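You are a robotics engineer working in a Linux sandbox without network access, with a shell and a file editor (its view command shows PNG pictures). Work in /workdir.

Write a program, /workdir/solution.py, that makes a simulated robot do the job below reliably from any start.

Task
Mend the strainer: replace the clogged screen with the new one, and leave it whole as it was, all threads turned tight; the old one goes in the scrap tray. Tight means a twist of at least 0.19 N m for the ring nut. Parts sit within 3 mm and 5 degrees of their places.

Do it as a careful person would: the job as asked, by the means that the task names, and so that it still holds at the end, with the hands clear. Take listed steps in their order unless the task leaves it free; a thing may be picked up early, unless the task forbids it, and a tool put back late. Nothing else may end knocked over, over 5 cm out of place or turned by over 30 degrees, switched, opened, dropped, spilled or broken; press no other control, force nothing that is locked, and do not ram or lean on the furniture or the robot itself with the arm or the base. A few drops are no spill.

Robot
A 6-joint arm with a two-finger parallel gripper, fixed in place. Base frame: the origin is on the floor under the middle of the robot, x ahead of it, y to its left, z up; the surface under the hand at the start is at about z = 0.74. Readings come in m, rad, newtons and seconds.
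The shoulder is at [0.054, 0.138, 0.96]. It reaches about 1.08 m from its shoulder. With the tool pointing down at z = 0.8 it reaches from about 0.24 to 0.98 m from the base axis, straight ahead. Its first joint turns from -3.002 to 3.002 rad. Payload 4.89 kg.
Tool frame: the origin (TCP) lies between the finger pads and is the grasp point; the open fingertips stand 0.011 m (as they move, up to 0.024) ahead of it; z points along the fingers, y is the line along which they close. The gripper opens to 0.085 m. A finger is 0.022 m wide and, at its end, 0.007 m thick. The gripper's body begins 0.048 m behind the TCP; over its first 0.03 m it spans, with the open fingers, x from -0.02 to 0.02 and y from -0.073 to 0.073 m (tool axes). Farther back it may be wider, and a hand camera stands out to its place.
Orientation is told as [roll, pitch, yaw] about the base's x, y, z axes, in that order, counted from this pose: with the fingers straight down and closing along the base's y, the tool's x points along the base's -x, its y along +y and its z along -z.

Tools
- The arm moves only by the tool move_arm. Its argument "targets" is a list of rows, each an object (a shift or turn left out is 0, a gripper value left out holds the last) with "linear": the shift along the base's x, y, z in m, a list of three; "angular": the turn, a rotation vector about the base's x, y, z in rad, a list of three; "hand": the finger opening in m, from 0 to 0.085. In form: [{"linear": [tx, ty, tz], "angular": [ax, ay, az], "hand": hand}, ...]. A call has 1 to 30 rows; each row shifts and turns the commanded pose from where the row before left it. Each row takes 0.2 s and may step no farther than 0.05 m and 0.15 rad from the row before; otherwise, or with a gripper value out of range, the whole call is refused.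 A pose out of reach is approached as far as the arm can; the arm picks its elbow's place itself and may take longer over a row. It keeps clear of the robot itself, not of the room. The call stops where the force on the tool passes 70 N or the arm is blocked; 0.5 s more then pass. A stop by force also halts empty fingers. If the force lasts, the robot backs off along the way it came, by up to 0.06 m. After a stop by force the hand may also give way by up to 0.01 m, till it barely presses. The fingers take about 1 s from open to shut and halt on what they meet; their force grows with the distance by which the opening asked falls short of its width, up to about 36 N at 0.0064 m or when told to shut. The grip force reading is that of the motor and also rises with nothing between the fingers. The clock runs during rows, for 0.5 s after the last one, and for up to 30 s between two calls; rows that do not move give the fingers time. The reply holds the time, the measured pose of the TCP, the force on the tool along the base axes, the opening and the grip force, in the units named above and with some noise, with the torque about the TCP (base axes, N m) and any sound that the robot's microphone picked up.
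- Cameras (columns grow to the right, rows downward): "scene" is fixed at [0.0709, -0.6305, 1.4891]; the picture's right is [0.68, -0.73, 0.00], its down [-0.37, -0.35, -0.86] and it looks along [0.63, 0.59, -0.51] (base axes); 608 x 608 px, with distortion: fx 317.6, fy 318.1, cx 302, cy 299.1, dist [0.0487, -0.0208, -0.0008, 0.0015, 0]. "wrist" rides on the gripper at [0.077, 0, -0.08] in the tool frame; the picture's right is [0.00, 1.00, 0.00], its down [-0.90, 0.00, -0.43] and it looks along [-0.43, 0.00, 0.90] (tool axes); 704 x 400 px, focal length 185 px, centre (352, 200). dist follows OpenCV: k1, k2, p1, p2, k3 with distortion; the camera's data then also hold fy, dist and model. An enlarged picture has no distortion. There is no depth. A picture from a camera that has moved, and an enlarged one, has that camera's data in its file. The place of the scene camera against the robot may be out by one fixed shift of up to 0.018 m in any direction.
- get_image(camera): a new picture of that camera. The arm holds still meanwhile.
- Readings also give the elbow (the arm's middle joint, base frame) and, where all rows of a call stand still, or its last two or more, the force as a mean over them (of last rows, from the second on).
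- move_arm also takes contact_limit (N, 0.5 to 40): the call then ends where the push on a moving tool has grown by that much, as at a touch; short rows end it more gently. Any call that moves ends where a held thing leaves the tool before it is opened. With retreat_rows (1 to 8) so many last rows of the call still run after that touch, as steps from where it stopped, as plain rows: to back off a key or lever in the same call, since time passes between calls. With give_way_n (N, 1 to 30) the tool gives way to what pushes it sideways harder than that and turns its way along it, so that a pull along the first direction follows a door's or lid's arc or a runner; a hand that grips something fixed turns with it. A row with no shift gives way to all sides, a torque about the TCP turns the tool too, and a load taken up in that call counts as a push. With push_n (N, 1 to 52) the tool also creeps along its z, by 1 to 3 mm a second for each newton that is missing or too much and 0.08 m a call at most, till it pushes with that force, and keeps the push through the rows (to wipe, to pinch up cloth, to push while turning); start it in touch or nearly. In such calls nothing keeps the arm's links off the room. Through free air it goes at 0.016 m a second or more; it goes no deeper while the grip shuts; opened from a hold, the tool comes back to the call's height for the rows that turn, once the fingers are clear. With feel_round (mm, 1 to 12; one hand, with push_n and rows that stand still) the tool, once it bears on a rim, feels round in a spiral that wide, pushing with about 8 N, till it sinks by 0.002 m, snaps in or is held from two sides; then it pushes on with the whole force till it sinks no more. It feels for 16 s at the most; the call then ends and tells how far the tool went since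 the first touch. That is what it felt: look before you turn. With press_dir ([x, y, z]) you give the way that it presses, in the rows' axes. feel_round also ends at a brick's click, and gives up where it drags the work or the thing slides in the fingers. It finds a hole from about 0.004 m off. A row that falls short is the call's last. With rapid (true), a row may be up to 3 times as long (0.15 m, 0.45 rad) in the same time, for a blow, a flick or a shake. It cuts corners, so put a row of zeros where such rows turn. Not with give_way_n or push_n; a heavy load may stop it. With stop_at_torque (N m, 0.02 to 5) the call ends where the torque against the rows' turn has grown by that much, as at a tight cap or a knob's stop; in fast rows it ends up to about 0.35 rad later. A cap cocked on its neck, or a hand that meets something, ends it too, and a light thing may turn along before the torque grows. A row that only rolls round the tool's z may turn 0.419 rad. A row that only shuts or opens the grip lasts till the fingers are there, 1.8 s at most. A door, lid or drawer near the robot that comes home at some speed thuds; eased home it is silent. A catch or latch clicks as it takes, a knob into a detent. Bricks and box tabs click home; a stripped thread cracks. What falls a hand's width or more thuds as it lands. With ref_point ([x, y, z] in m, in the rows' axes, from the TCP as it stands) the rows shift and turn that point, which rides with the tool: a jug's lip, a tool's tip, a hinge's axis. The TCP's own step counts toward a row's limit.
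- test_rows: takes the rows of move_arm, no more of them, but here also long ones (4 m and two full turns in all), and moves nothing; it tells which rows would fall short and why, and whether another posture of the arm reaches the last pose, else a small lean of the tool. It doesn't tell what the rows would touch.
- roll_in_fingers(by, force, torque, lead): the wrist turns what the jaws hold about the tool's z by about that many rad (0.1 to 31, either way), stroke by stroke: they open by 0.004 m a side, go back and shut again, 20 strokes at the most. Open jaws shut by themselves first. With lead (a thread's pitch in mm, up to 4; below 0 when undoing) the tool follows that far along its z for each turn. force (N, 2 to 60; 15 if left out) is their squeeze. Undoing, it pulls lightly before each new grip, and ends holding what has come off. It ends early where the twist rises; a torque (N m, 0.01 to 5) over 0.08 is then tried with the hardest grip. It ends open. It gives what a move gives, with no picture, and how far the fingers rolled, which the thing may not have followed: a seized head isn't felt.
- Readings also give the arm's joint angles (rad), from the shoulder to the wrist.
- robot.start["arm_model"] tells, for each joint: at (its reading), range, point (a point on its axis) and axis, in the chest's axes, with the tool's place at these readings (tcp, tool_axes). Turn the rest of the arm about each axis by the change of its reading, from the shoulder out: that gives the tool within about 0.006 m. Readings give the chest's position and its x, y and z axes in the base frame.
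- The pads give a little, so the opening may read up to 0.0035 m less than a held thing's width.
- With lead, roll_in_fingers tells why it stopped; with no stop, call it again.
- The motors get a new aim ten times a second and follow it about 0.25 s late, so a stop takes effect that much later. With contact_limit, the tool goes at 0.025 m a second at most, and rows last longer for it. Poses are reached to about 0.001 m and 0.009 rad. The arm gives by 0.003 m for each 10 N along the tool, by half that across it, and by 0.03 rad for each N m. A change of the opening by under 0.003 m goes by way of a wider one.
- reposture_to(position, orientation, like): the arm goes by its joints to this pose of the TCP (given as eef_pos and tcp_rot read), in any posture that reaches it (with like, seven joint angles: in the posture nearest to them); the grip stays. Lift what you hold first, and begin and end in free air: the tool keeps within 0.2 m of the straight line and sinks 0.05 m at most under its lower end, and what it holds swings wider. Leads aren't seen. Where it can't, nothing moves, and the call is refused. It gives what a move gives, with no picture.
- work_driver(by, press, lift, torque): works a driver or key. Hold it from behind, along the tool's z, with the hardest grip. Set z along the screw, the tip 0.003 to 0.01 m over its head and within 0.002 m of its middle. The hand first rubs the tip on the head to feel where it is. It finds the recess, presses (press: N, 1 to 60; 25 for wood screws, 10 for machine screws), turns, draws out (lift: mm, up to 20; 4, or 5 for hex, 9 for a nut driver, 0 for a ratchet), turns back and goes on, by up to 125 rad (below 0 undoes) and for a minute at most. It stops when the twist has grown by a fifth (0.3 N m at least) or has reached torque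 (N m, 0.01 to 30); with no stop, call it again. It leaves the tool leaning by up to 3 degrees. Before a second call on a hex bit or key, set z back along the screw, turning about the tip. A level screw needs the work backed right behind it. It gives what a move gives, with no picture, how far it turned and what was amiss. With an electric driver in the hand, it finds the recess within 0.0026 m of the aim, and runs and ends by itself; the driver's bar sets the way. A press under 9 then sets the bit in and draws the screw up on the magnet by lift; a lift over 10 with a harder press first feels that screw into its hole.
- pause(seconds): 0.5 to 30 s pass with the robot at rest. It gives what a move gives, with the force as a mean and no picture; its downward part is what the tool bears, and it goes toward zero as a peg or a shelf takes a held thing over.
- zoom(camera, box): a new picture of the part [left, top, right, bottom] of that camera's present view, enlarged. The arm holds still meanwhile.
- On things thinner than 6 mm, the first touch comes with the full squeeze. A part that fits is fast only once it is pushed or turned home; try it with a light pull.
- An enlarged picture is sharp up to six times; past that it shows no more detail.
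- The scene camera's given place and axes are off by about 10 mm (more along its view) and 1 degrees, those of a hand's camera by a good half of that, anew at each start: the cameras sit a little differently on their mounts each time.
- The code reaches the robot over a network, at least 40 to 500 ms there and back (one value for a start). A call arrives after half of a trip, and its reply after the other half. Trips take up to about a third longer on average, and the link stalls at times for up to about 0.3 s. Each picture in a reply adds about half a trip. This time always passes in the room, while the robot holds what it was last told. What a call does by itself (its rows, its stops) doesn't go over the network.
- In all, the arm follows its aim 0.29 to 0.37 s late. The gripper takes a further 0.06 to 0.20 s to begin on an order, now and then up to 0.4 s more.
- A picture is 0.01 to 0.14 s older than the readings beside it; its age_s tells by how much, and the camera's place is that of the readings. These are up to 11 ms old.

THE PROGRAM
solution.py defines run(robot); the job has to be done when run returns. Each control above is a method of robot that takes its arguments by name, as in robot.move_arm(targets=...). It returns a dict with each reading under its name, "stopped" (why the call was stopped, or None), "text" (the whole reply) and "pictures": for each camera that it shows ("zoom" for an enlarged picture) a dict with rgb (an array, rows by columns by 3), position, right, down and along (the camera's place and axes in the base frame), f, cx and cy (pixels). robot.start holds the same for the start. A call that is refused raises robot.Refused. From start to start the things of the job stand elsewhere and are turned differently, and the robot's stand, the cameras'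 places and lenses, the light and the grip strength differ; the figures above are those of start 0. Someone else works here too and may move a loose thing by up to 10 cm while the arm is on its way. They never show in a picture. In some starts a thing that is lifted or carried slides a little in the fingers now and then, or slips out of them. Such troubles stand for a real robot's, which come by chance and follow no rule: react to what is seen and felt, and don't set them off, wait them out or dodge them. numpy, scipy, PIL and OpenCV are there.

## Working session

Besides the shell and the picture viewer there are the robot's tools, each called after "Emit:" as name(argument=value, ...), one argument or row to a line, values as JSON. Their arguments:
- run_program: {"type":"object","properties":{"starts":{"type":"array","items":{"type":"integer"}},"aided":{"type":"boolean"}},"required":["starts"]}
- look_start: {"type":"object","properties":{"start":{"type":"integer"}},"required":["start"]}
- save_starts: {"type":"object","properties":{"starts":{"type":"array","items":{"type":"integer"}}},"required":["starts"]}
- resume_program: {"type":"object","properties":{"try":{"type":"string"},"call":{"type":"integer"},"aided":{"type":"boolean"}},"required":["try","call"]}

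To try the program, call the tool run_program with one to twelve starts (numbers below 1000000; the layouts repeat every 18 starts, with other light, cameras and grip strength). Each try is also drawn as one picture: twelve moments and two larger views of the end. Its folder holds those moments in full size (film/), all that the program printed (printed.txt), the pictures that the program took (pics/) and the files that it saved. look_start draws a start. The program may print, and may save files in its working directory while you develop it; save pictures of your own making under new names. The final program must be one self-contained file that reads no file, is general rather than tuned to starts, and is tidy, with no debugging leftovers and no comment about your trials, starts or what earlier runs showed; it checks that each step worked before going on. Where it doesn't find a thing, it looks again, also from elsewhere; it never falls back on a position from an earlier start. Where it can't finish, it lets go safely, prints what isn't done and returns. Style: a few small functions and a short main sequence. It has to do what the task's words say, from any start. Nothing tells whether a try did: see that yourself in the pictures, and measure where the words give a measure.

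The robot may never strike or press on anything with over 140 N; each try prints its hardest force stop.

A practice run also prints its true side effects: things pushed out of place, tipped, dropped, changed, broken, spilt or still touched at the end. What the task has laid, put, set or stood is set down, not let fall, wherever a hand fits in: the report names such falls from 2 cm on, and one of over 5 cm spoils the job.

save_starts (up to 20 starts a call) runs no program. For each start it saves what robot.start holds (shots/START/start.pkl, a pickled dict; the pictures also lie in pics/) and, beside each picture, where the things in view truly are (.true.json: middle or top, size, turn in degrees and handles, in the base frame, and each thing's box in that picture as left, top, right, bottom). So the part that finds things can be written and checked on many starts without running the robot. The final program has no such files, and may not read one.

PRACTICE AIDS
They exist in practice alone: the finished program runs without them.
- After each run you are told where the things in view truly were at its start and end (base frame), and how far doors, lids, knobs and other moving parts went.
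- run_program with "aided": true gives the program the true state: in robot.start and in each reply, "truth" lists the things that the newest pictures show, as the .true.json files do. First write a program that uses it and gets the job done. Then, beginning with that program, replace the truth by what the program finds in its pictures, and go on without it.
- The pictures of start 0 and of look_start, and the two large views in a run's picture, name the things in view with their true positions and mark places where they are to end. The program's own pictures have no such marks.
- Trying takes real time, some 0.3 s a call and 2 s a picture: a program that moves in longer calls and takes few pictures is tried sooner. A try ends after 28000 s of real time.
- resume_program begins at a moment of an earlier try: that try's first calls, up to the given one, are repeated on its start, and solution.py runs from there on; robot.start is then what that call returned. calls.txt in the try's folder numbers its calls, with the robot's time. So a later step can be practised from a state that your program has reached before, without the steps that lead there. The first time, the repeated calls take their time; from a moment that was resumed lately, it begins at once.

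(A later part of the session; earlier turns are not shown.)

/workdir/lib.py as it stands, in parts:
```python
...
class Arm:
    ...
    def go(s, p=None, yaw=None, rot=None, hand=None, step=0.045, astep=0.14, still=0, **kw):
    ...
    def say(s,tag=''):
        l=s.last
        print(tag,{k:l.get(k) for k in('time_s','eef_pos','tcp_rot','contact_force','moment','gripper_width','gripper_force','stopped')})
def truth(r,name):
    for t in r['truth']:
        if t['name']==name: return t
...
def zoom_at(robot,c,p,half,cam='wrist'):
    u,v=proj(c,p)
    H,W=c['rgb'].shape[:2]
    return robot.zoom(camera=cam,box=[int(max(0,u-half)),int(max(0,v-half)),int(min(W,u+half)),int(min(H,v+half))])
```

Emit:
run_program(
  starts=[0],
  aided=true,
)

```text
start 0: the program ran to its end; ended at 9 s after 12 calls; force stops 0; side effects: none; picture: runs/002_start0/film.png
truly, at the start (base frame, m): new screen middle [0.456, 0.656, 0.776], turned 133.0 degrees; strainer bowl middle [0.663, 0.522, 0.844], turned -45.0 degrees; ring nut middle [0.663, 0.522, 0.811], turned -45.0 degrees; clogged screen middle [0.663, 0.522, 0.832], turned -45.0 degrees; scrap tray top [0.868, 0.246, 0.744], turned -45.0 degrees
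truly, at the end (base frame, m): new screen middle [0.456, 0.656, 0.776], turned 133.0 degrees; strainer bowl middle [0.663, 0.522, 0.844], turned -45.0 degrees; ring nut middle [0.663, 0.522, 0.811], turned -45.0 degrees; clogged screen middle [0.663, 0.522, 0.832], turned -45.0 degrees; scrap tray top [0.868, 0.246, 0.744], turned -45.0 degrees; leaflet middle [0.886, 0.634, 0.873], turned -39.0 degrees; scrap tray middle [0.868, 0.246, 0.755], turned -45.0 degrees
[{'name': 'new screen', 'centre': [0.456, 0.656, 0.776], 'size': [0.024, 0.024, 0.072], 'yaw': 133.0, 'tilt': 0, 'foot_top_z': [0.74, 0.812]}, {'name': 'strainer bowl', 'centre': [0.663, 0.522, 0.844], 'size': [0.046, 0.046, 0.064], 'yaw': -45.0, 'tilt': 0, 'foot_top_z': [0.812, 0.876]}, {'name': 'ring nut', 'centre': [0.663, 0.522, 0.811], 'size': [0.057, 0.057, 0.02], 'yaw': -45.0, 'tilt': 0, 'foot_top_z': [0.801, 0.821]}, {'name': 'clogged screen', 'centre': [0.663, 0.522, 0.832], 'size': [0.024, 0.024, 0.072], 'yaw': -45.0, 'tilt': 0, 'foot_top_z': [0.796, 0.868]}, {'name': 'scrap tray', 'top': [0.868, 0.246, 0.744], 'size': [0.124, 0.104], 'yaw': -45.0}]
time_s: 2.3
eef_pos: [0.5925, 0.4516, 1.0418]
tcp_rot: [0.002, 0.005, 0.784]
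contact_force: [0.9, 0.1, -0.3]
moment: [-0.01, 0.0, 0.01]
gripper_width: 0.0853
gripper_force: 0.1
joint angles: [0.51, 0.483, 0.0, 1.218, 1.696, 1.571, -0.274]
elbow: [0.2299, 0.1048, 1.3354]
joints allow a turn about the tool's z of: [3.316, -2.793]
chest position: [-0.0, 0.0001, 0.96]
chest axes: [[1.0, 0.0001, 0.0], [-0.0001, 1.0, 0.0], [0.0, 0.0, 1.0]] dict_keys(['stopped', 'text', 'time_s', 'eef_pos', 'tcp_rot', 'contact_force', 'moment', 'gripper_width', 'gripper_force', 'joint angles', 'elbow', "joints allow a turn about the tool's z of", 'chest position', 'chest axes', 'truth', 'pictures']) dict_keys([])
taken dict_keys(['stopped', 'text', 'taken', 'truth', 'pictures'])
5.00 times; it has an f, cx and cy of its own {'position': array([0.5379, 0.3962, 1.1233]), 'right': array([-0.7057,  0.7085,  0.0039]), 'down': array([0.6415, 0.6366, 0.4281]), 'along': array([ 0.3008,  0.3046, -0.9037]), 'f': 922.9, 'cx': 357.0, 'cy': 120.0, 'age_s': 0.112, 'rgb': (400, 704, 3)}
 {'time_s': 5.1, 'eef_pos': [0.6267, 0.4859, 0.989], 'tcp_rot': [-0.01, -0.906, 0.793], 'contact_force': [-0.5, -0.1, -0.3], 'moment': [0.01, 0.01, 0.0], 'gripper_width': 0.0853, 'gripper_force': 0.1, 'stopped': None}
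 {'time_s': 7.7, 'eef_pos': [0.6231, 0.4801, 0.8588], 'tcp_rot': [0.005, -0.499, 0.784], 'contact_force': [-0.1, 0.0, 0.3], 'moment': [0.01, 0.02, 0.01], 'gripper_width': 0.0853, 'gripper_force': 0.0, 'stopped': None}
```

```bash
cd /workdir; ls runs/002_start0 runs/002_start0/*/; cat runs/002_start0/calls.txt; cat > mont.py <<'E'
import sys
from PIL import Image, ImageDraw
out=sys.argv[1]; nc=int(sys.argv[2]); fs=sys.argv[3:]
ims=[Image.open(f).convert('RGB') for f in fs]
w=max(i.width for i in ims);h=max(i.height for i in ims)
W=Image.new('RGB',(w*nc,h*((len(ims)+nc-1)//nc)))
for k,i in enumerate(ims):
    ImageDraw.Draw(i).text((2,2),'/'.join(fs[k].split('/')[-3:]),fill=(255,255,0))
    W.paste(i,(w*(k%nc),h*(k//nc)))
if W.width>2112: W=W.resize((2112,W.height*2112//W.width),Image.LANCZOS)
W.save(out)
E
python3 mont.py m1.png 3 runs/002_start0/pics/*.png
```

```text
runs/002_start0:
calls.txt
film
film.png
pics
printed.txt
solution.py

runs/002_start0/film/:
00_0s.png
01_0s.png
02_0s.png
03_5s.png
04_5s.png
05_5s.png
06_5s.png
07_5s.png
08_5s.png
09_9s.png
10_9s.png
11_9s.png

runs/002_start0/pics/:
000_scene.json
000_scene.png
000_wrist.json
000_wrist.png
002_wrist.json
002_wrist.png
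003_zoom.json
003_zoom.png
006_wrist.json
006_wrist.png
007_zoom.json
007_zoom.png
008_zoom.json
008_zoom.png
009_zoom.json
009_zoom.png
011_wrist.json
011_wrist.png
012_zoom.json
012_zoom.png
013_zoom.json
013_zoom.png
1 2.3 s move_arm
2 2.5 s get_image
3 2.7 s zoom
4 5.1 s move_arm
5 5.3 s get_image
6 5.6 s zoom
7 5.9 s zoom
8 6.2 s zoom
9 7.7 s move_arm
10 7.9 s get_image
11 8.2 s zoom
12 8.4 s zoom
```

View /workdir/m1.png

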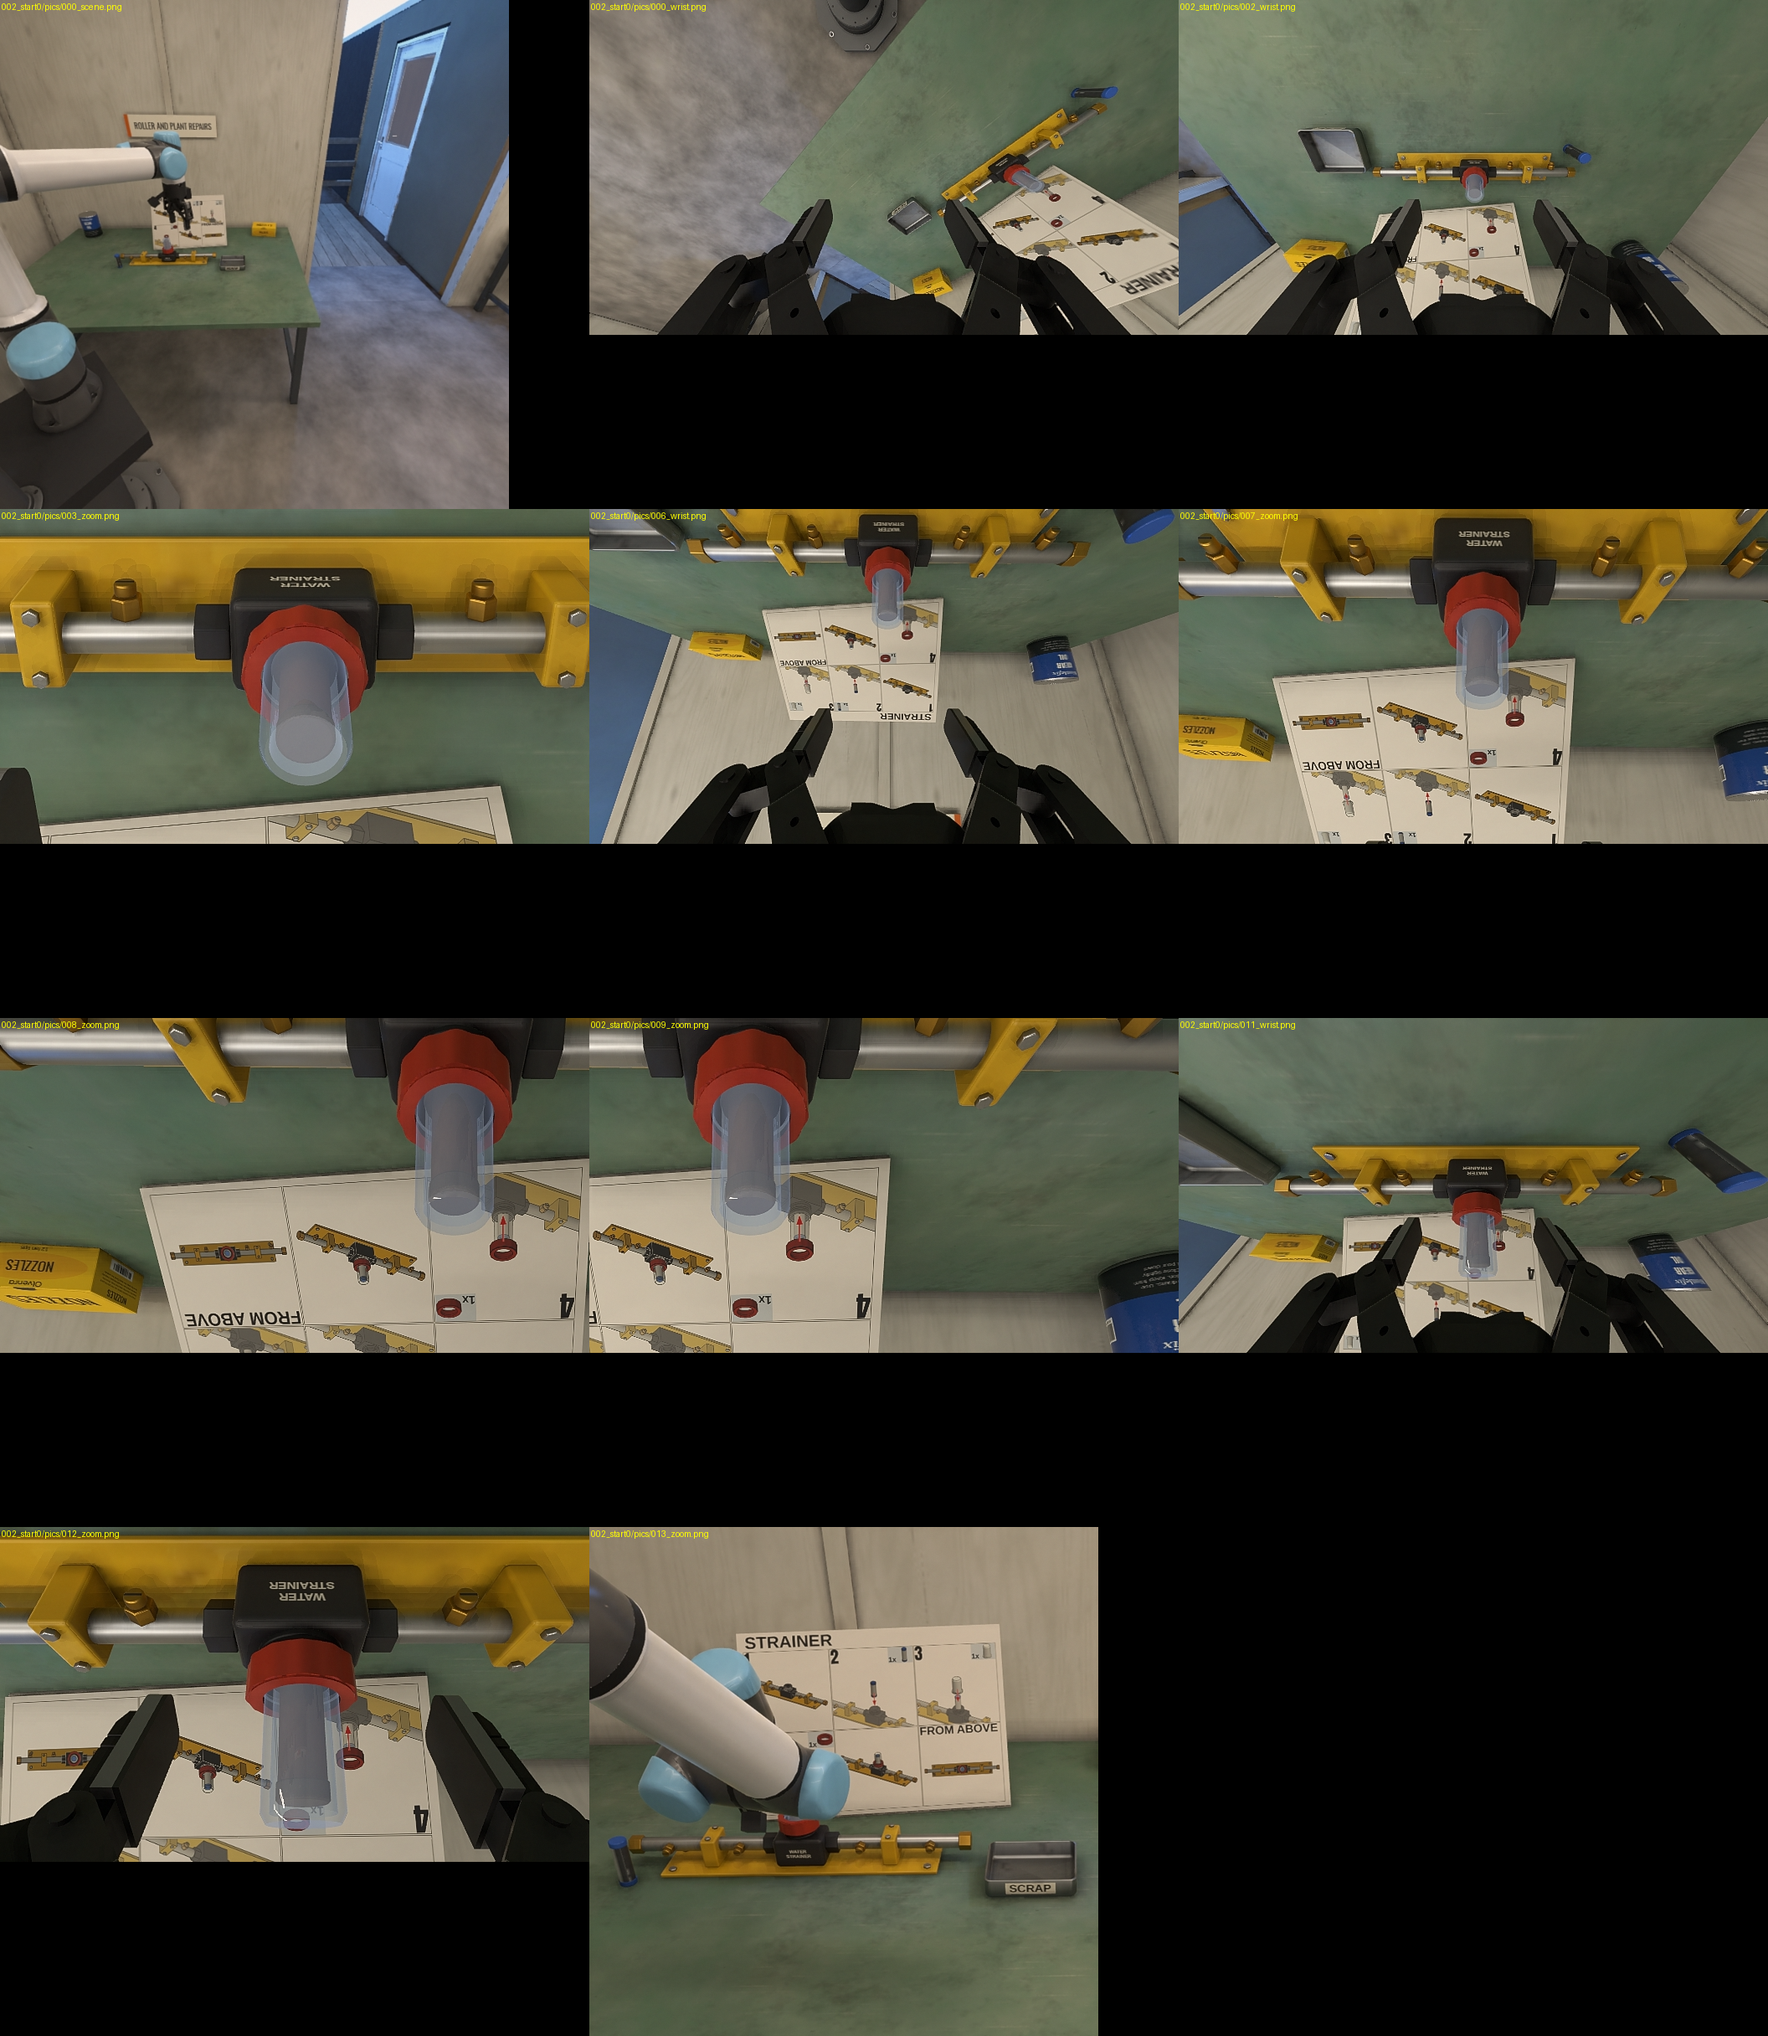

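```bash
cd /workdir; cat > e2.py <<'E'
def run(robot):
    A=Arm(robot)
    S=np.array(truth(robot.start,'ring nut')['centre']); S[2]=0; z=np.array([0,0,1.])
    A.go(S+0.95*z,yaw=np.pi/4,still=2); A.say()
    A.go(S+0.85*z,yaw=np.pi/4,still=2); A.say()
    A.go(S+0.815*z,yaw=np.pi/4,contact_limit=4,step=0.003); A.say('palm'); print(A.last['text'])
    A.go(A.pos+0.003*z,yaw=np.pi/4,still=3); A.say('up')
    c=robot.get_image(camera='wrist')['pictures']['wrist']
    zoom_at(robot,c,S+0.83*z,100)
    robot.zoom(camera='scene',box=[150,240,250,340])
    A.last=robot.move_arm(targets=[dict(hand=0.05)]+[dict(linear=[0,0,0])]*3); A.say('grip'); print(A.last['text'])
    c=robot.get_image(camera='wrist')['pictures']['wrist']
    zoom_at(robot,c,S+0.83*z,100)
    robot.zoom(camera='scene',box=[150,240,250,340])
    for i in range(1):
        A.last=robot.roll_in_fingers(by=-3.14,force=30,lead=-2); print(A.last['text'])
        r=robot.get_image(camera='wrist'); print(r['truth'])
E
cat lib.py e2.py > solution.py
```

```text
(no output)
```

Emit:
run_program(
  starts=[0],
  aided=true,
)

```text
start 0: the program ran to its end; ended at 47 s after 13 calls; force stops 0; side effects: none; picture: runs/003_start0/film.png
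truly, at the start (base frame, m): new screen middle [0.456, 0.656, 0.776], turned 133.0 degrees; strainer bowl middle [0.663, 0.522, 0.844], turned -45.0 degrees; ring nut middle [0.663, 0.522, 0.811], turned -45.0 degrees; clogged screen middle [0.663, 0.522, 0.832], turned -45.0 degrees; scrap tray top [0.868, 0.246, 0.744], turned -45.0 degrees
truly, at the end (base frame, m): new screen middle [0.456, 0.656, 0.776], turned 133.0 degrees; strainer bowl middle [0.663, 0.522, 0.844], turned -45.0 degrees; ring nut middle [0.663, 0.522, 0.813], turned 136.0 degrees; clogged screen middle [0.663, 0.522, 0.832], turned -45.0 degrees; scrap tray top [0.868, 0.246, 0.744], turned -45.0 degrees; leaflet middle [0.886, 0.634, 0.873], turned -39.0 degrees; scrap tray middle [0.868, 0.246, 0.755], turned -45.0 degrees
chest axes: [[1.0, 0.0, 0.0], [0.0, 1.0, 0.0], [0.0, 0.0, 1.0]]
stopped in row 10: the force on the tool changed by as much as was asked; the commanded pose now lies on the row's line, as far along as the tool got
up {'time_s': 9.5, 'eef_pos': [0.6637, 0.5221, 0.8311], 'tcp_rot': [0.004, 0.007, 0.792], 'contact_force': [-0.5, 0.2, -0.5], 'moment': [-0.02, 0.01, -0.02], 'gripper_width': 0.0853, 'gripper_force': 0.1, 'stopped': None}
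grip {'time_s': 12.6, 'eef_pos': [0.6635, 0.5223, 0.8312], 'tcp_rot': [0.005, 0.007, 0.792], 'contact_force': [0.9, 0.4, 0.1], 'moment': [0.01, 0.02, 0.02], 'gripper_width': 0.0571, 'gripper_force': 35.1, 'stopped': None}
time_s: 12.6
eef_pos: [0.6635, 0.5223, 0.8312]
tcp_rot: [0.005, 0.007, 0.792]
contact_force: [0.9, 0.4, 0.1]
mean force: [-0.46, 0.36, 0.39]
moment: [0.01, 0.02, 0.02]
gripper_width: 0.0571
gripper_force: 35.1
joint angles: [0.543, 0.883, 0.0, 1.096, 1.972, 1.567, -0.25]
elbow: [0.3421, 0.1779, 1.2308]
joints allow a turn about the tool's z of: [3.316, -2.793]
chest position: [-0.0, 0.0, 0.96]
chest axes: [[1.0, 0.0, 0.0], [0.0, 1.0, 0.0], [0.0, 0.0, 1.0]]
time_s: 47.1
eef_pos: [0.6633, 0.5218, 0.8331]
tcp_rot: [0.009, 0.007, 0.794]
contact_force: [0.0, -0.1, 0.1]
mean force: [0.03, 0.06, -0.2]
moment: [-0.01, 0.02, 0.01]
gripper_width: 0.0706
gripper_force: 0.0
joint angles: [0.543, 0.881, 0.0, 1.094, 1.967, 1.564, -0.253]
elbow: [0.3369, 0.1763, 1.2311]
chest position: [-0.0, 0.0, 0.96]
chest axes: [[1.0, 0.0, 0.0], [0.0, 1.0, 0.0], [0.0, 0.0, 1.0]]
fingers rolled: -3.142
strokes: 4
[{'name': 'new screen', 'centre': [0.456, 0.656, 0.776], 'size': [0.024, 0.024, 0.072], 'yaw': 133.0, 'tilt': 0, 'foot_top_z': [0.74, 0.812]}, {'name': 'strainer bowl', 'centre': [0.663, 0.522, 0.844], 'size': [0.046, 0.046, 0.064], 'yaw': -45.0, 'tilt': 0, 'foot_top_z': [0.812, 0.876]}, {'name': 'ring nut', 'centre': [0.663, 0.522, 0.813], 'size': [0.057, 0.057, 0.02], 'yaw': 136.0, 'tilt': 0, 'foot_top_z': [0.803, 0.823]}, {'name': 'clogged screen', 'centre': [0.663, 0.522, 0.832], 'size': [0.024, 0.024, 0.072], 'yaw': -45.0, 'tilt': 0, 'foot_top_z': [0.796, 0.868]}, {'name': 'scrap tray', 'top': [0.868, 0.246, 0.744], 'size': [0.124, 0.104], 'yaw': -45.0}, {'name': 'leaflet',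 'centre': [0.886, 0.634, 0.873], 'size': [0.42, 0.193, 0.265], 'yaw': -39.0, 'tilt': 0, 'foot_top_z': [0.74, 1.005]}, {'name': 'scrap tray', 'centre': [0.868, 0.246, 0.755], 'size': [0.13, 0.11, 0.03], 'yaw': -45.0, 'tilt': 0, 'foot_top_z': [0.74, 0.77]}]
```

```bash
cd /workdir; head -20 runs/003_start0/printed.txt; cat runs/003_start0/calls.txt; python3 mont.py m1.png 3 $(ls runs/003_start0/pics/*.png | tail -n +3)
```

```text
 {'time_s': 3.3, 'eef_pos': [0.663, 0.523, 0.9511], 'tcp_rot': [0.004, -0.002, 0.784], 'contact_force': [0.8, -0.1, -0.2], 'moment': [0.03, 0.01, 0.02], 'gripper_width': 0.0853, 'gripper_force': 0.0, 'stopped': None}
 {'time_s': 5.1, 'eef_pos': [0.6624, 0.5208, 0.8488], 'tcp_rot': [-0.005, -0.002, 0.784], 'contact_force': [0.1, 0.3, 0.6], 'moment': [0.01, 0.01, 0.0], 'gripper_width': 0.0853, 'gripper_force': 0.1, 'stopped': None}
palm {'time_s': 7.8, 'eef_pos': [0.6636, 0.5217, 0.8279], 'tcp_rot': [-0.005, -0.002, 0.784], 'contact_force': [-0.6, -0.6, 0.8], 'moment': [0.04, -0.02, -0.03], 'gripper_width': 0.0853, 'gripper_force': 0.1, 'stopped': "stopped in row 10: the force on the tool changed by as much as was asked; the commanded pose now lies on the row's line, as far along as the tool got"}
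time_s: 7.8
eef_pos: [0.6636, 0.5217, 0.8279]
tcp_rot: [-0.005, -0.002, 0.784]
contact_force: [-0.6, -0.6, 0.8]
moment: [0.04, -0.02, -0.03]
gripper_width: 0.0853
gripper_force: 0.1
joint angles: [0.545, 0.883, 0.0, 1.11, 1.995, 1.574, -0.237]
elbow: [0.3375, 0.175, 1.2297]
joints allow a turn about the tool's z of: [3.316, -2.793]
chest position: [-0.0, 0.0, 0.96]
chest axes: [[1.0, 0.0, 0.0], [0.0, 1.0, 0.0], [0.0, 0.0, 1.0]]
stopped in row 10: the force on the tool changed by as much as was asked; the commanded pose now lies on the row's line, as far along as the tool got
up {'time_s': 9.5, 'eef_pos': [0.6637, 0.5221, 0.8311], 'tcp_rot': [0.004, 0.007, 0.792], 'contact_force': [-0.5, 0.2, -0.5], 'moment': [-0.02, 0.01, -0.02], 'gripper_width': 0.0853, 'gripper_force': 0.1, 'stopped': None}
grip {'time_s': 12.6, 'eef_pos': [0.6635, 0.5223, 0.8312], 'tcp_rot': [0.005, 0.007, 0.792], 'contact_force': [0.9, 0.4, 0.1], 'moment': [0.01, 0.02, 0.02], 'gripper_width': 0.0571, 'gripper_force': 35.1, 'stopped': None}
time_s: 12.6
eef_pos: [0.6635, 0.5223, 0.8312]
1 3.3 s move_arm
2 5.1 s move_arm
3 7.8 s move_arm
4 9.5 s move_arm
5 9.7 s get_image
6 10.0 s zoom
7 10.3 s zoom
8 12.6 s move_arm
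9 12.8 s get_image
10 13.1 s zoom
11 13.3 s zoom
12 47.1 s roll_in_fingers
13 47.2 s get_image
```

View /workdir/m1.png

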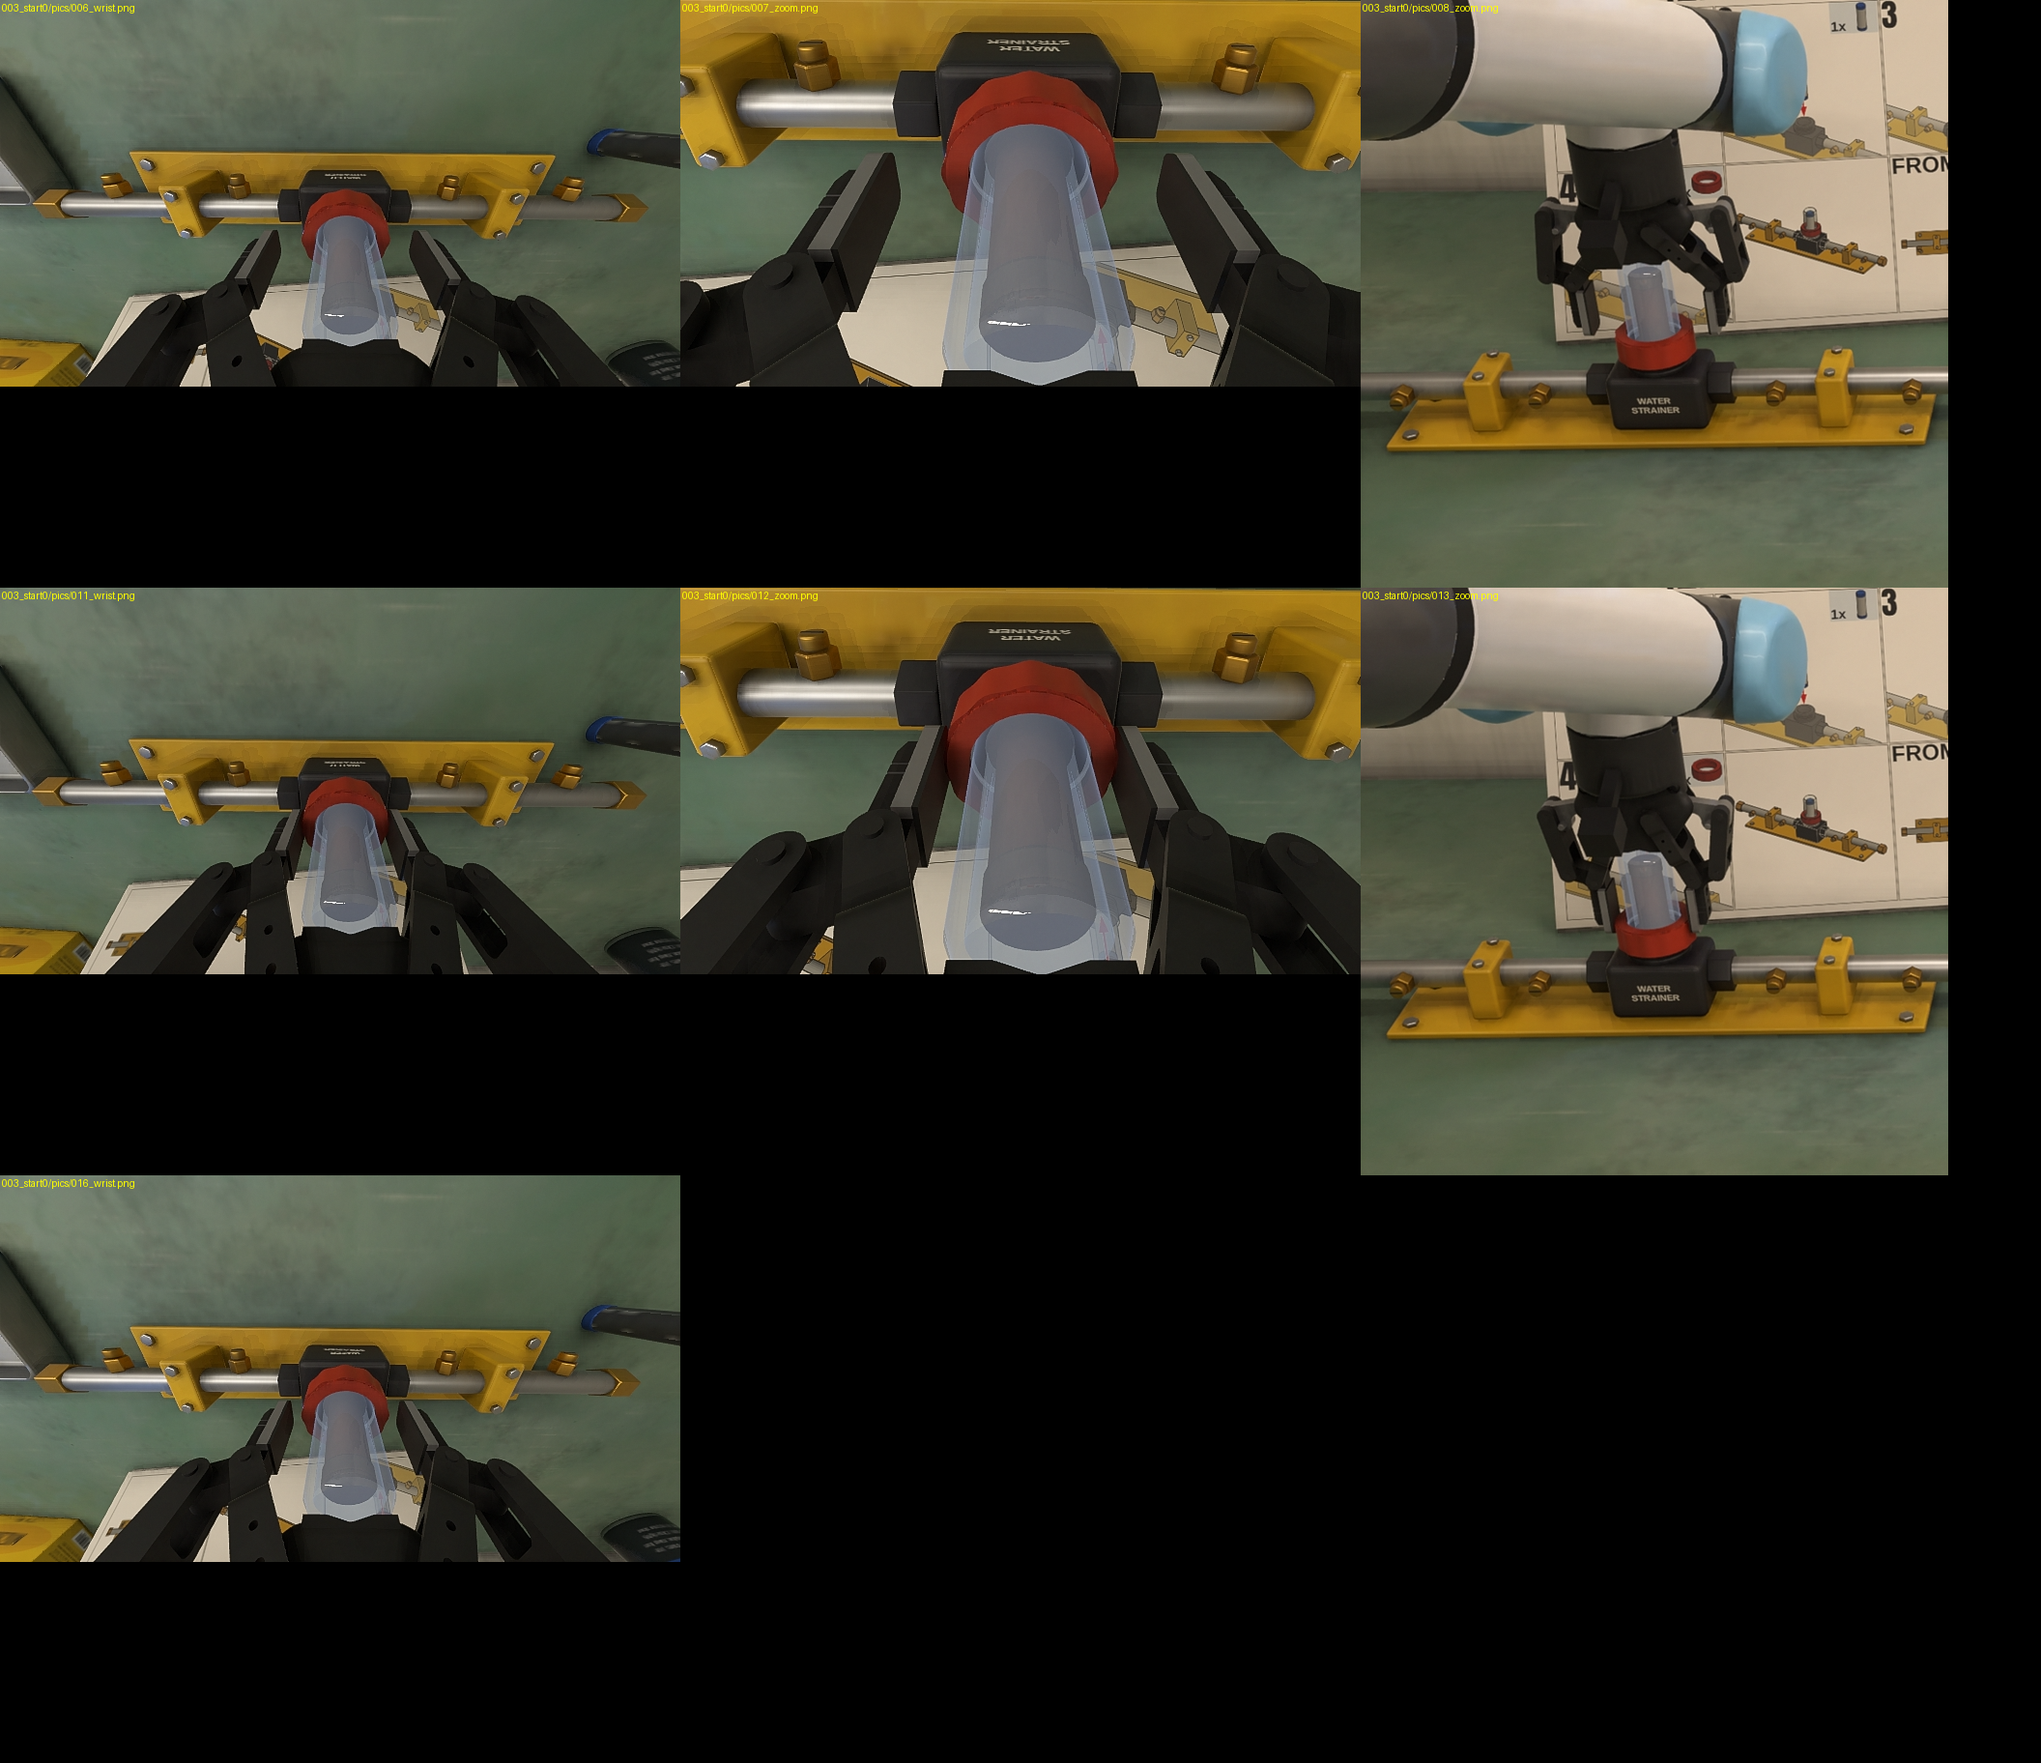

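```bash
cd /workdir; cat > e3.py <<'E'
def tr(robot,*names):
    r=robot.get_image(camera='wrist')
    for t in r['truth']:
        if t['name'] in names: print('  T',t['name'],t['centre'],t['yaw'],t['tilt'])
    return r['pictures']['wrist']
def run(robot):
    for i in range(8):
        l=robot.roll_in_fingers(by=-3.14,force=20,lead=-3); print(l['eef_pos'],l['tcp_rot'],l['gripper_width'],l['stopped'],l['text'].split('chest axes')[1].split('\n')[1:])
        tr(robot,'ring nut','strainer bowl')
        if l['gripper_force']>3: break
E
cat lib.py e3.py > solution.py
```

```text
(no output)
```

Emit:
resume_program(
  try="003_start0",
  call=12,
  aided=true,
)

```text
start 0: the program ran to its end; ended at 181 s after 12 calls; force stops 0; side effects: filter ring is still touched; picture: runs/004_start0/film.png
truly, at the start (base frame, m): new screen middle [0.456, 0.656, 0.776], turned 133.0 degrees; strainer bowl middle [0.663, 0.522, 0.844], turned -45.0 degrees; ring nut middle [0.663, 0.522, 0.811], turned -45.0 degrees; clogged screen middle [0.663, 0.522, 0.832], turned -45.0 degrees; scrap tray top [0.868, 0.246, 0.744], turned -45.0 degrees
truly, at the end (base frame, m): new screen middle [0.456, 0.656, 0.776], turned 133.0 degrees; strainer bowl middle [0.663, 0.522, 0.844], turned -45.0 degrees; ring nut middle [0.663, 0.522, 0.826], turned 95.0 degrees; clogged screen middle [0.663, 0.522, 0.832], turned -45.0 degrees; scrap tray top [0.868, 0.246, 0.744], turned -45.0 degrees; leaflet middle [0.886, 0.634, 0.873], turned -39.0 degrees; scrap tray middle [0.868, 0.246, 0.755], turned -45.0 degrees
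[0.6632, 0.522, 0.8345] [0.014, 0.005, 0.785] 0.071 None ['fingers rolled: -3.142', 'strokes: 3']
  T strainer bowl [0.663, 0.522, 0.844] -45.0 0
  T ring nut [0.663, 0.522, 0.814] -45.0 0
[0.6636, 0.5223, 0.8362] [0.007, 0.009, 0.785] 0.0709 None ['fingers rolled: -3.142', 'strokes: 3']
  T strainer bowl [0.663, 0.522, 0.844] -45.0 0
  T ring nut [0.663, 0.522, 0.816] 135.0 0
[0.6636, 0.5219, 0.8376] [0.009, 0.01, 0.787] 0.0709 None ['fingers rolled: -3.142', 'strokes: 3']
  T strainer bowl [0.663, 0.522, 0.844] -45.0 0
  T ring nut [0.663, 0.522, 0.817] -45.0 0
[0.6632, 0.522, 0.8395] [0.009, 0.012, 0.787] 0.0709 None ['fingers rolled: -3.142', 'strokes: 3']
  T strainer bowl [0.663, 0.522, 0.844] -45.0 0
  T ring nut [0.663, 0.522, 0.819] 135.0 0
[0.6634, 0.5221, 0.8413] [0.01, 0.014, 0.778] 0.0709 None ['fingers rolled: -3.142', 'strokes: 3']
  T strainer bowl [0.663, 0.522, 0.844] -45.0 0
  T ring nut [0.663, 0.522, 0.82] -45.0 0
[0.6635, 0.5222, 0.8472] [0.002, -0.018, -3.061] 0.0565 it has come off its thread and is still held ['fingers rolled: -2.443', 'strokes: 2', 'stopped: it has come off its thread and is still held']
  T strainer bowl [0.663, 0.522, 0.844] -45.0 0
  T ring nut [0.663, 0.522, 0.826] 95.0 2
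```

```bash
cd /workdir; cat runs/004_start0/calls.txt; cat >> lib.py <<'E'
def tr(robot,*names):
    r=robot.get_image(camera='wrist')
    for t in r.get('truth',[]):
        if t['name'] in names: print('  T',t['name'],t.get('centre'),t['yaw'],t.get('tilt'))
    return r['pictures']['wrist']
def hand(A,w,n=2):
    A.last=A.r.move_arm(targets=[dict(hand=w)]+[dict(linear=[0,0,0])]*n); A.say('hand')
E
cat > e4.py <<'E'
def run(robot):
    A=Arm(robot); z=np.array([0,0,1.]); f=np.array([1,1,0])/2**.5; l=np.array([-1,1,0])/2**.5
    S=np.array([0.663,0.522,0]); Y=np.pi/4
    A.say('start')
    A.last=robot.move_arm(targets=[dict(linear=[0,0,0.01])]*7,contact_limit=8); A.say('lift')
    c=tr(robot,'ring nut','strainer bowl'); zoom_at(robot,c,A.pos,100)
    A.go(S+0.95*z,yaw=2.0); A.go(S+0.95*z,yaw=Y); A.say()
    c=tr(robot,'ring nut','strainer bowl'); zoom_at(robot,c,S+0.85*z,60)
    P1=S-0.15*f+0.08*l; P2=S-0.15*f-0.08*l
    A.go(P1+0.95*z); A.go(P1+0.79*z); A.go(P1+0.76*z,contact_limit=3,step=0.003); A.say('ring down')
    hand(A,0.08); A.go(P1+0.83*z); c=tr(robot,'ring nut'); zoom_at(robot,c,P1+0.75*z,45)
    A.go(P1+0.93*z);A.go(S+0.93*z,yaw=Y); A.go(S+0.862*z,yaw=Y); hand(A,0.0)
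    c=tr(robot,'strainer bowl'); zoom_at(robot,c,S+0.83*z,100)
    for i in range(4):
        A.last=robot.move_arm(targets=[dict(linear=[0,0,0.002])]*1+[dict(linear=[0,0,0])]*2); A.say('lift')
    A.last=robot.move_arm(targets=[dict(linear=[0,0,0.01])]*7,contact_limit=8); A.say('lift')
    c=tr(robot,'strainer bowl','clogged screen'); zoom_at(robot,c,S+0.87*z,80)
    A.go(P2+0.95*z); A.go(P2+0.80*z); A.go(P2+0.77*z,contact_limit=3,step=0.003); A.say('bowl down')
    hand(A,0.08); A.go(P2+0.86*z); c=tr(robot,'strainer bowl'); zoom_at(robot,c,P2+0.77*z,55)
    A.go(P2+0.93*z);A.go(S+0.93*z,yaw=Y); c=tr(robot,'clogged screen'); zoom_at(robot,c,S+0.83*z,50)
    A.go(S+0.86*z,yaw=Y); hand(A,0.0)
    c=tr(robot,'clogged screen'); zoom_at(robot,c,S+0.83*z,100)
    for i in range(8):
        A.last=robot.move_arm(targets=[dict(linear=[0,0,0.002])]*1+[dict(linear=[0,0,0])]*2); A.say('lift')
    A.last=robot.move_arm(targets=[dict(linear=[0,0,0.01])]*2,contact_limit=8); A.say('lift')
    c=tr(robot,'clogged screen'); zoom_at(robot,c,S+0.83*z,70)
    A.go(A.pos+0.06*f)
    c=tr(robot,'clogged screen'); zoom_at(robot,c,S+0.81*z,40)
    robot.zoom(camera='scene',box=[150,240,250,340])
E
cat lib.py e4.py > solution.py
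```

```text
1 3.3 s move_arm
2 5.1 s move_arm
3 7.9 s move_arm
4 9.5 s move_arm
5 9.8 s get_image
6 10.1 s zoom
7 10.3 s zoom
8 12.5 s move_arm
9 12.7 s get_image
10 13.0 s zoom
11 13.2 s zoom
12 47.0 s roll_in_fingers
13 71.5 s roll_in_fingers
14 71.6 s get_image
15 97.5 s roll_in_fingers
16 97.7 s get_image
17 121.8 s roll_in_fingers
18 122.0 s get_image
19 146.2 s roll_in_fingers
20 146.4 s get_image
21 171.2 s roll_in_fingers
22 171.4 s get_image
23 181.1 s roll_in_fingers
24 181.2 s get_image
```

Emit:
resume_program(
  try="004_start0",
  call=23,
  aided=true,
)

```text
start 0: the program ran to its end; ended at 252 s after 57 calls; force stops 0; side effects: filter screen old is still touched; picture: runs/005_start0/film.png
truly, at the start (base frame, m): new screen middle [0.456, 0.656, 0.776], turned 133.0 degrees; strainer bowl middle [0.663, 0.522, 0.844], turned -45.0 degrees; ring nut middle [0.663, 0.522, 0.811], turned -45.0 degrees; clogged screen middle [0.663, 0.522, 0.832], turned -45.0 degrees; scrap tray top [0.868, 0.246, 0.744], turned -45.0 degrees
truly, at the end (base frame, m): new screen middle [0.456, 0.656, 0.776], turned 133.0 degrees; strainer bowl middle [0.613, 0.36, 0.772], turned -45.0 degrees; ring nut middle [0.502, 0.473, 0.75], turned -45.0 degrees; clogged screen middle [0.706, 0.564, 0.868], turned -45.0 degrees; scrap tray top [0.868, 0.246, 0.744], turned -45.0 degrees; leaflet middle [0.886, 0.634, 0.873], turned -39.0 degrees; scrap tray middle [0.868, 0.246, 0.755], turned -45.0 degrees
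ped': None}
  T strainer bowl [0.613, 0.36, 0.772] -45.0 0
  T clogged screen [0.663, 0.522, 0.832] -45.0 0
hand {'time_s': 235.3, 'eef_pos': [0.664, 0.5212, 0.8589], 'tcp_rot': [0.002, -0.003, 0.789], 'contact_force': [0.1, 0.9, 0.8], 'moment': [-0.03, 0.01, -0.03], 'gripper_width': 0.024, 'gripper_force': 35.8, 'stopped': None}
  T clogged screen [0.664, 0.521, 0.832] -45.0 0
lift {'time_s': 237.3, 'eef_pos': [0.6644, 0.522, 0.8606], 'tcp_rot': [0.004, -0.002, 0.789], 'contact_force': [-1.2, -0.9, -0.4], 'moment': [0.0, 0.08, 0.03], 'gripper_width': 0.024, 'gripper_force': 35.9, 'stopped': None}
lift {'time_s': 238.7, 'eef_pos': [0.6644, 0.5216, 0.8624], 'tcp_rot': [0.007, -0.002, 0.789], 'contact_force': [-2.3, 1.1, -0.4], 'moment': [0.08, 0.16, 0.02], 'gripper_width': 0.024, 'gripper_force': 36.1, 'stopped': None}
lift {'time_s': 240.2, 'eef_pos': [0.6647, 0.5221, 0.864], 'tcp_rot': [0.005, 0.002, 0.789], 'contact_force': [-1.3, 0.1, -0.5], 'moment': [-0.03, 0.13, 0.03], 'gripper_width': 0.024, 'gripper_force': 35.5, 'stopped': None}
lift {'time_s': 241.7, 'eef_pos': [0.6646, 0.5215, 0.8666], 'tcp_rot': [0.007, 0.0, 0.789], 'contact_force': [-2.7, 0.5, -0.7], 'moment': [0.06, 0.16, -0.04], 'gripper_width': 0.024, 'gripper_force': 35.6, 'stopped': None}
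lift {'time_s': 243.2, 'eef_pos': [0.6646, 0.5215, 0.869], 'tcp_rot': [0.007, 0.0, 0.789], 'contact_force': [-2.7, 0.3, 0.4], 'moment': [0.02, 0.17, -0.03], 'gripper_width': 0.024, 'gripper_force': 36.0, 'stopped': None}
lift {'time_s': 244.8, 'eef_pos': [0.6645, 0.5214, 0.8714], 'tcp_rot': [0.002, -0.003, 0.789], 'contact_force': [-0.2, -0.8, 0.4], 'moment': [-0.01, -0.01, -0.05], 'gripper_width': 0.024, 'gripper_force': 35.8, 'stopped': None}
lift {'time_s': 246.3, 'eef_pos': [0.6653, 0.5209, 0.8732], 'tcp_rot': [0.002, -0.003, 0.789], 'contact_force': [0.2, 0.4, 0.1], 'moment': [-0.01, -0.01, 0.01], 'gripper_width': 0.024, 'gripper_force': 36.0, 'stopped': None}
lift {'time_s': 247.9, 'eef_pos': [0.6653, 0.5209, 0.8751], 'tcp_rot': [0.002, -0.003, 0.789], 'contact_force': [-0.7, 0.3, -1.4], 'moment': [0.01, 0.04, -0.02], 'gripper_width': 0.024, 'gripper_force': 35.8, 'stopped': None}
lift {'time_s': 249.6, 'eef_pos': [0.6643, 0.5217, 0.8949], 'tcp_rot': [0.002, -0.003, 0.789], 'contact_force': [1.3, 0.0, 0.2], 'moment': [-0.02, -0.01, 0.04], 'gripper_width': 0.024, 'gripper_force': 35.8, 'stopped': None}
  T clogged screen [0.664, 0.522, 0.868] -45.0 0
  T clogged screen [0.706, 0.564, 0.868] -45.0 0
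```

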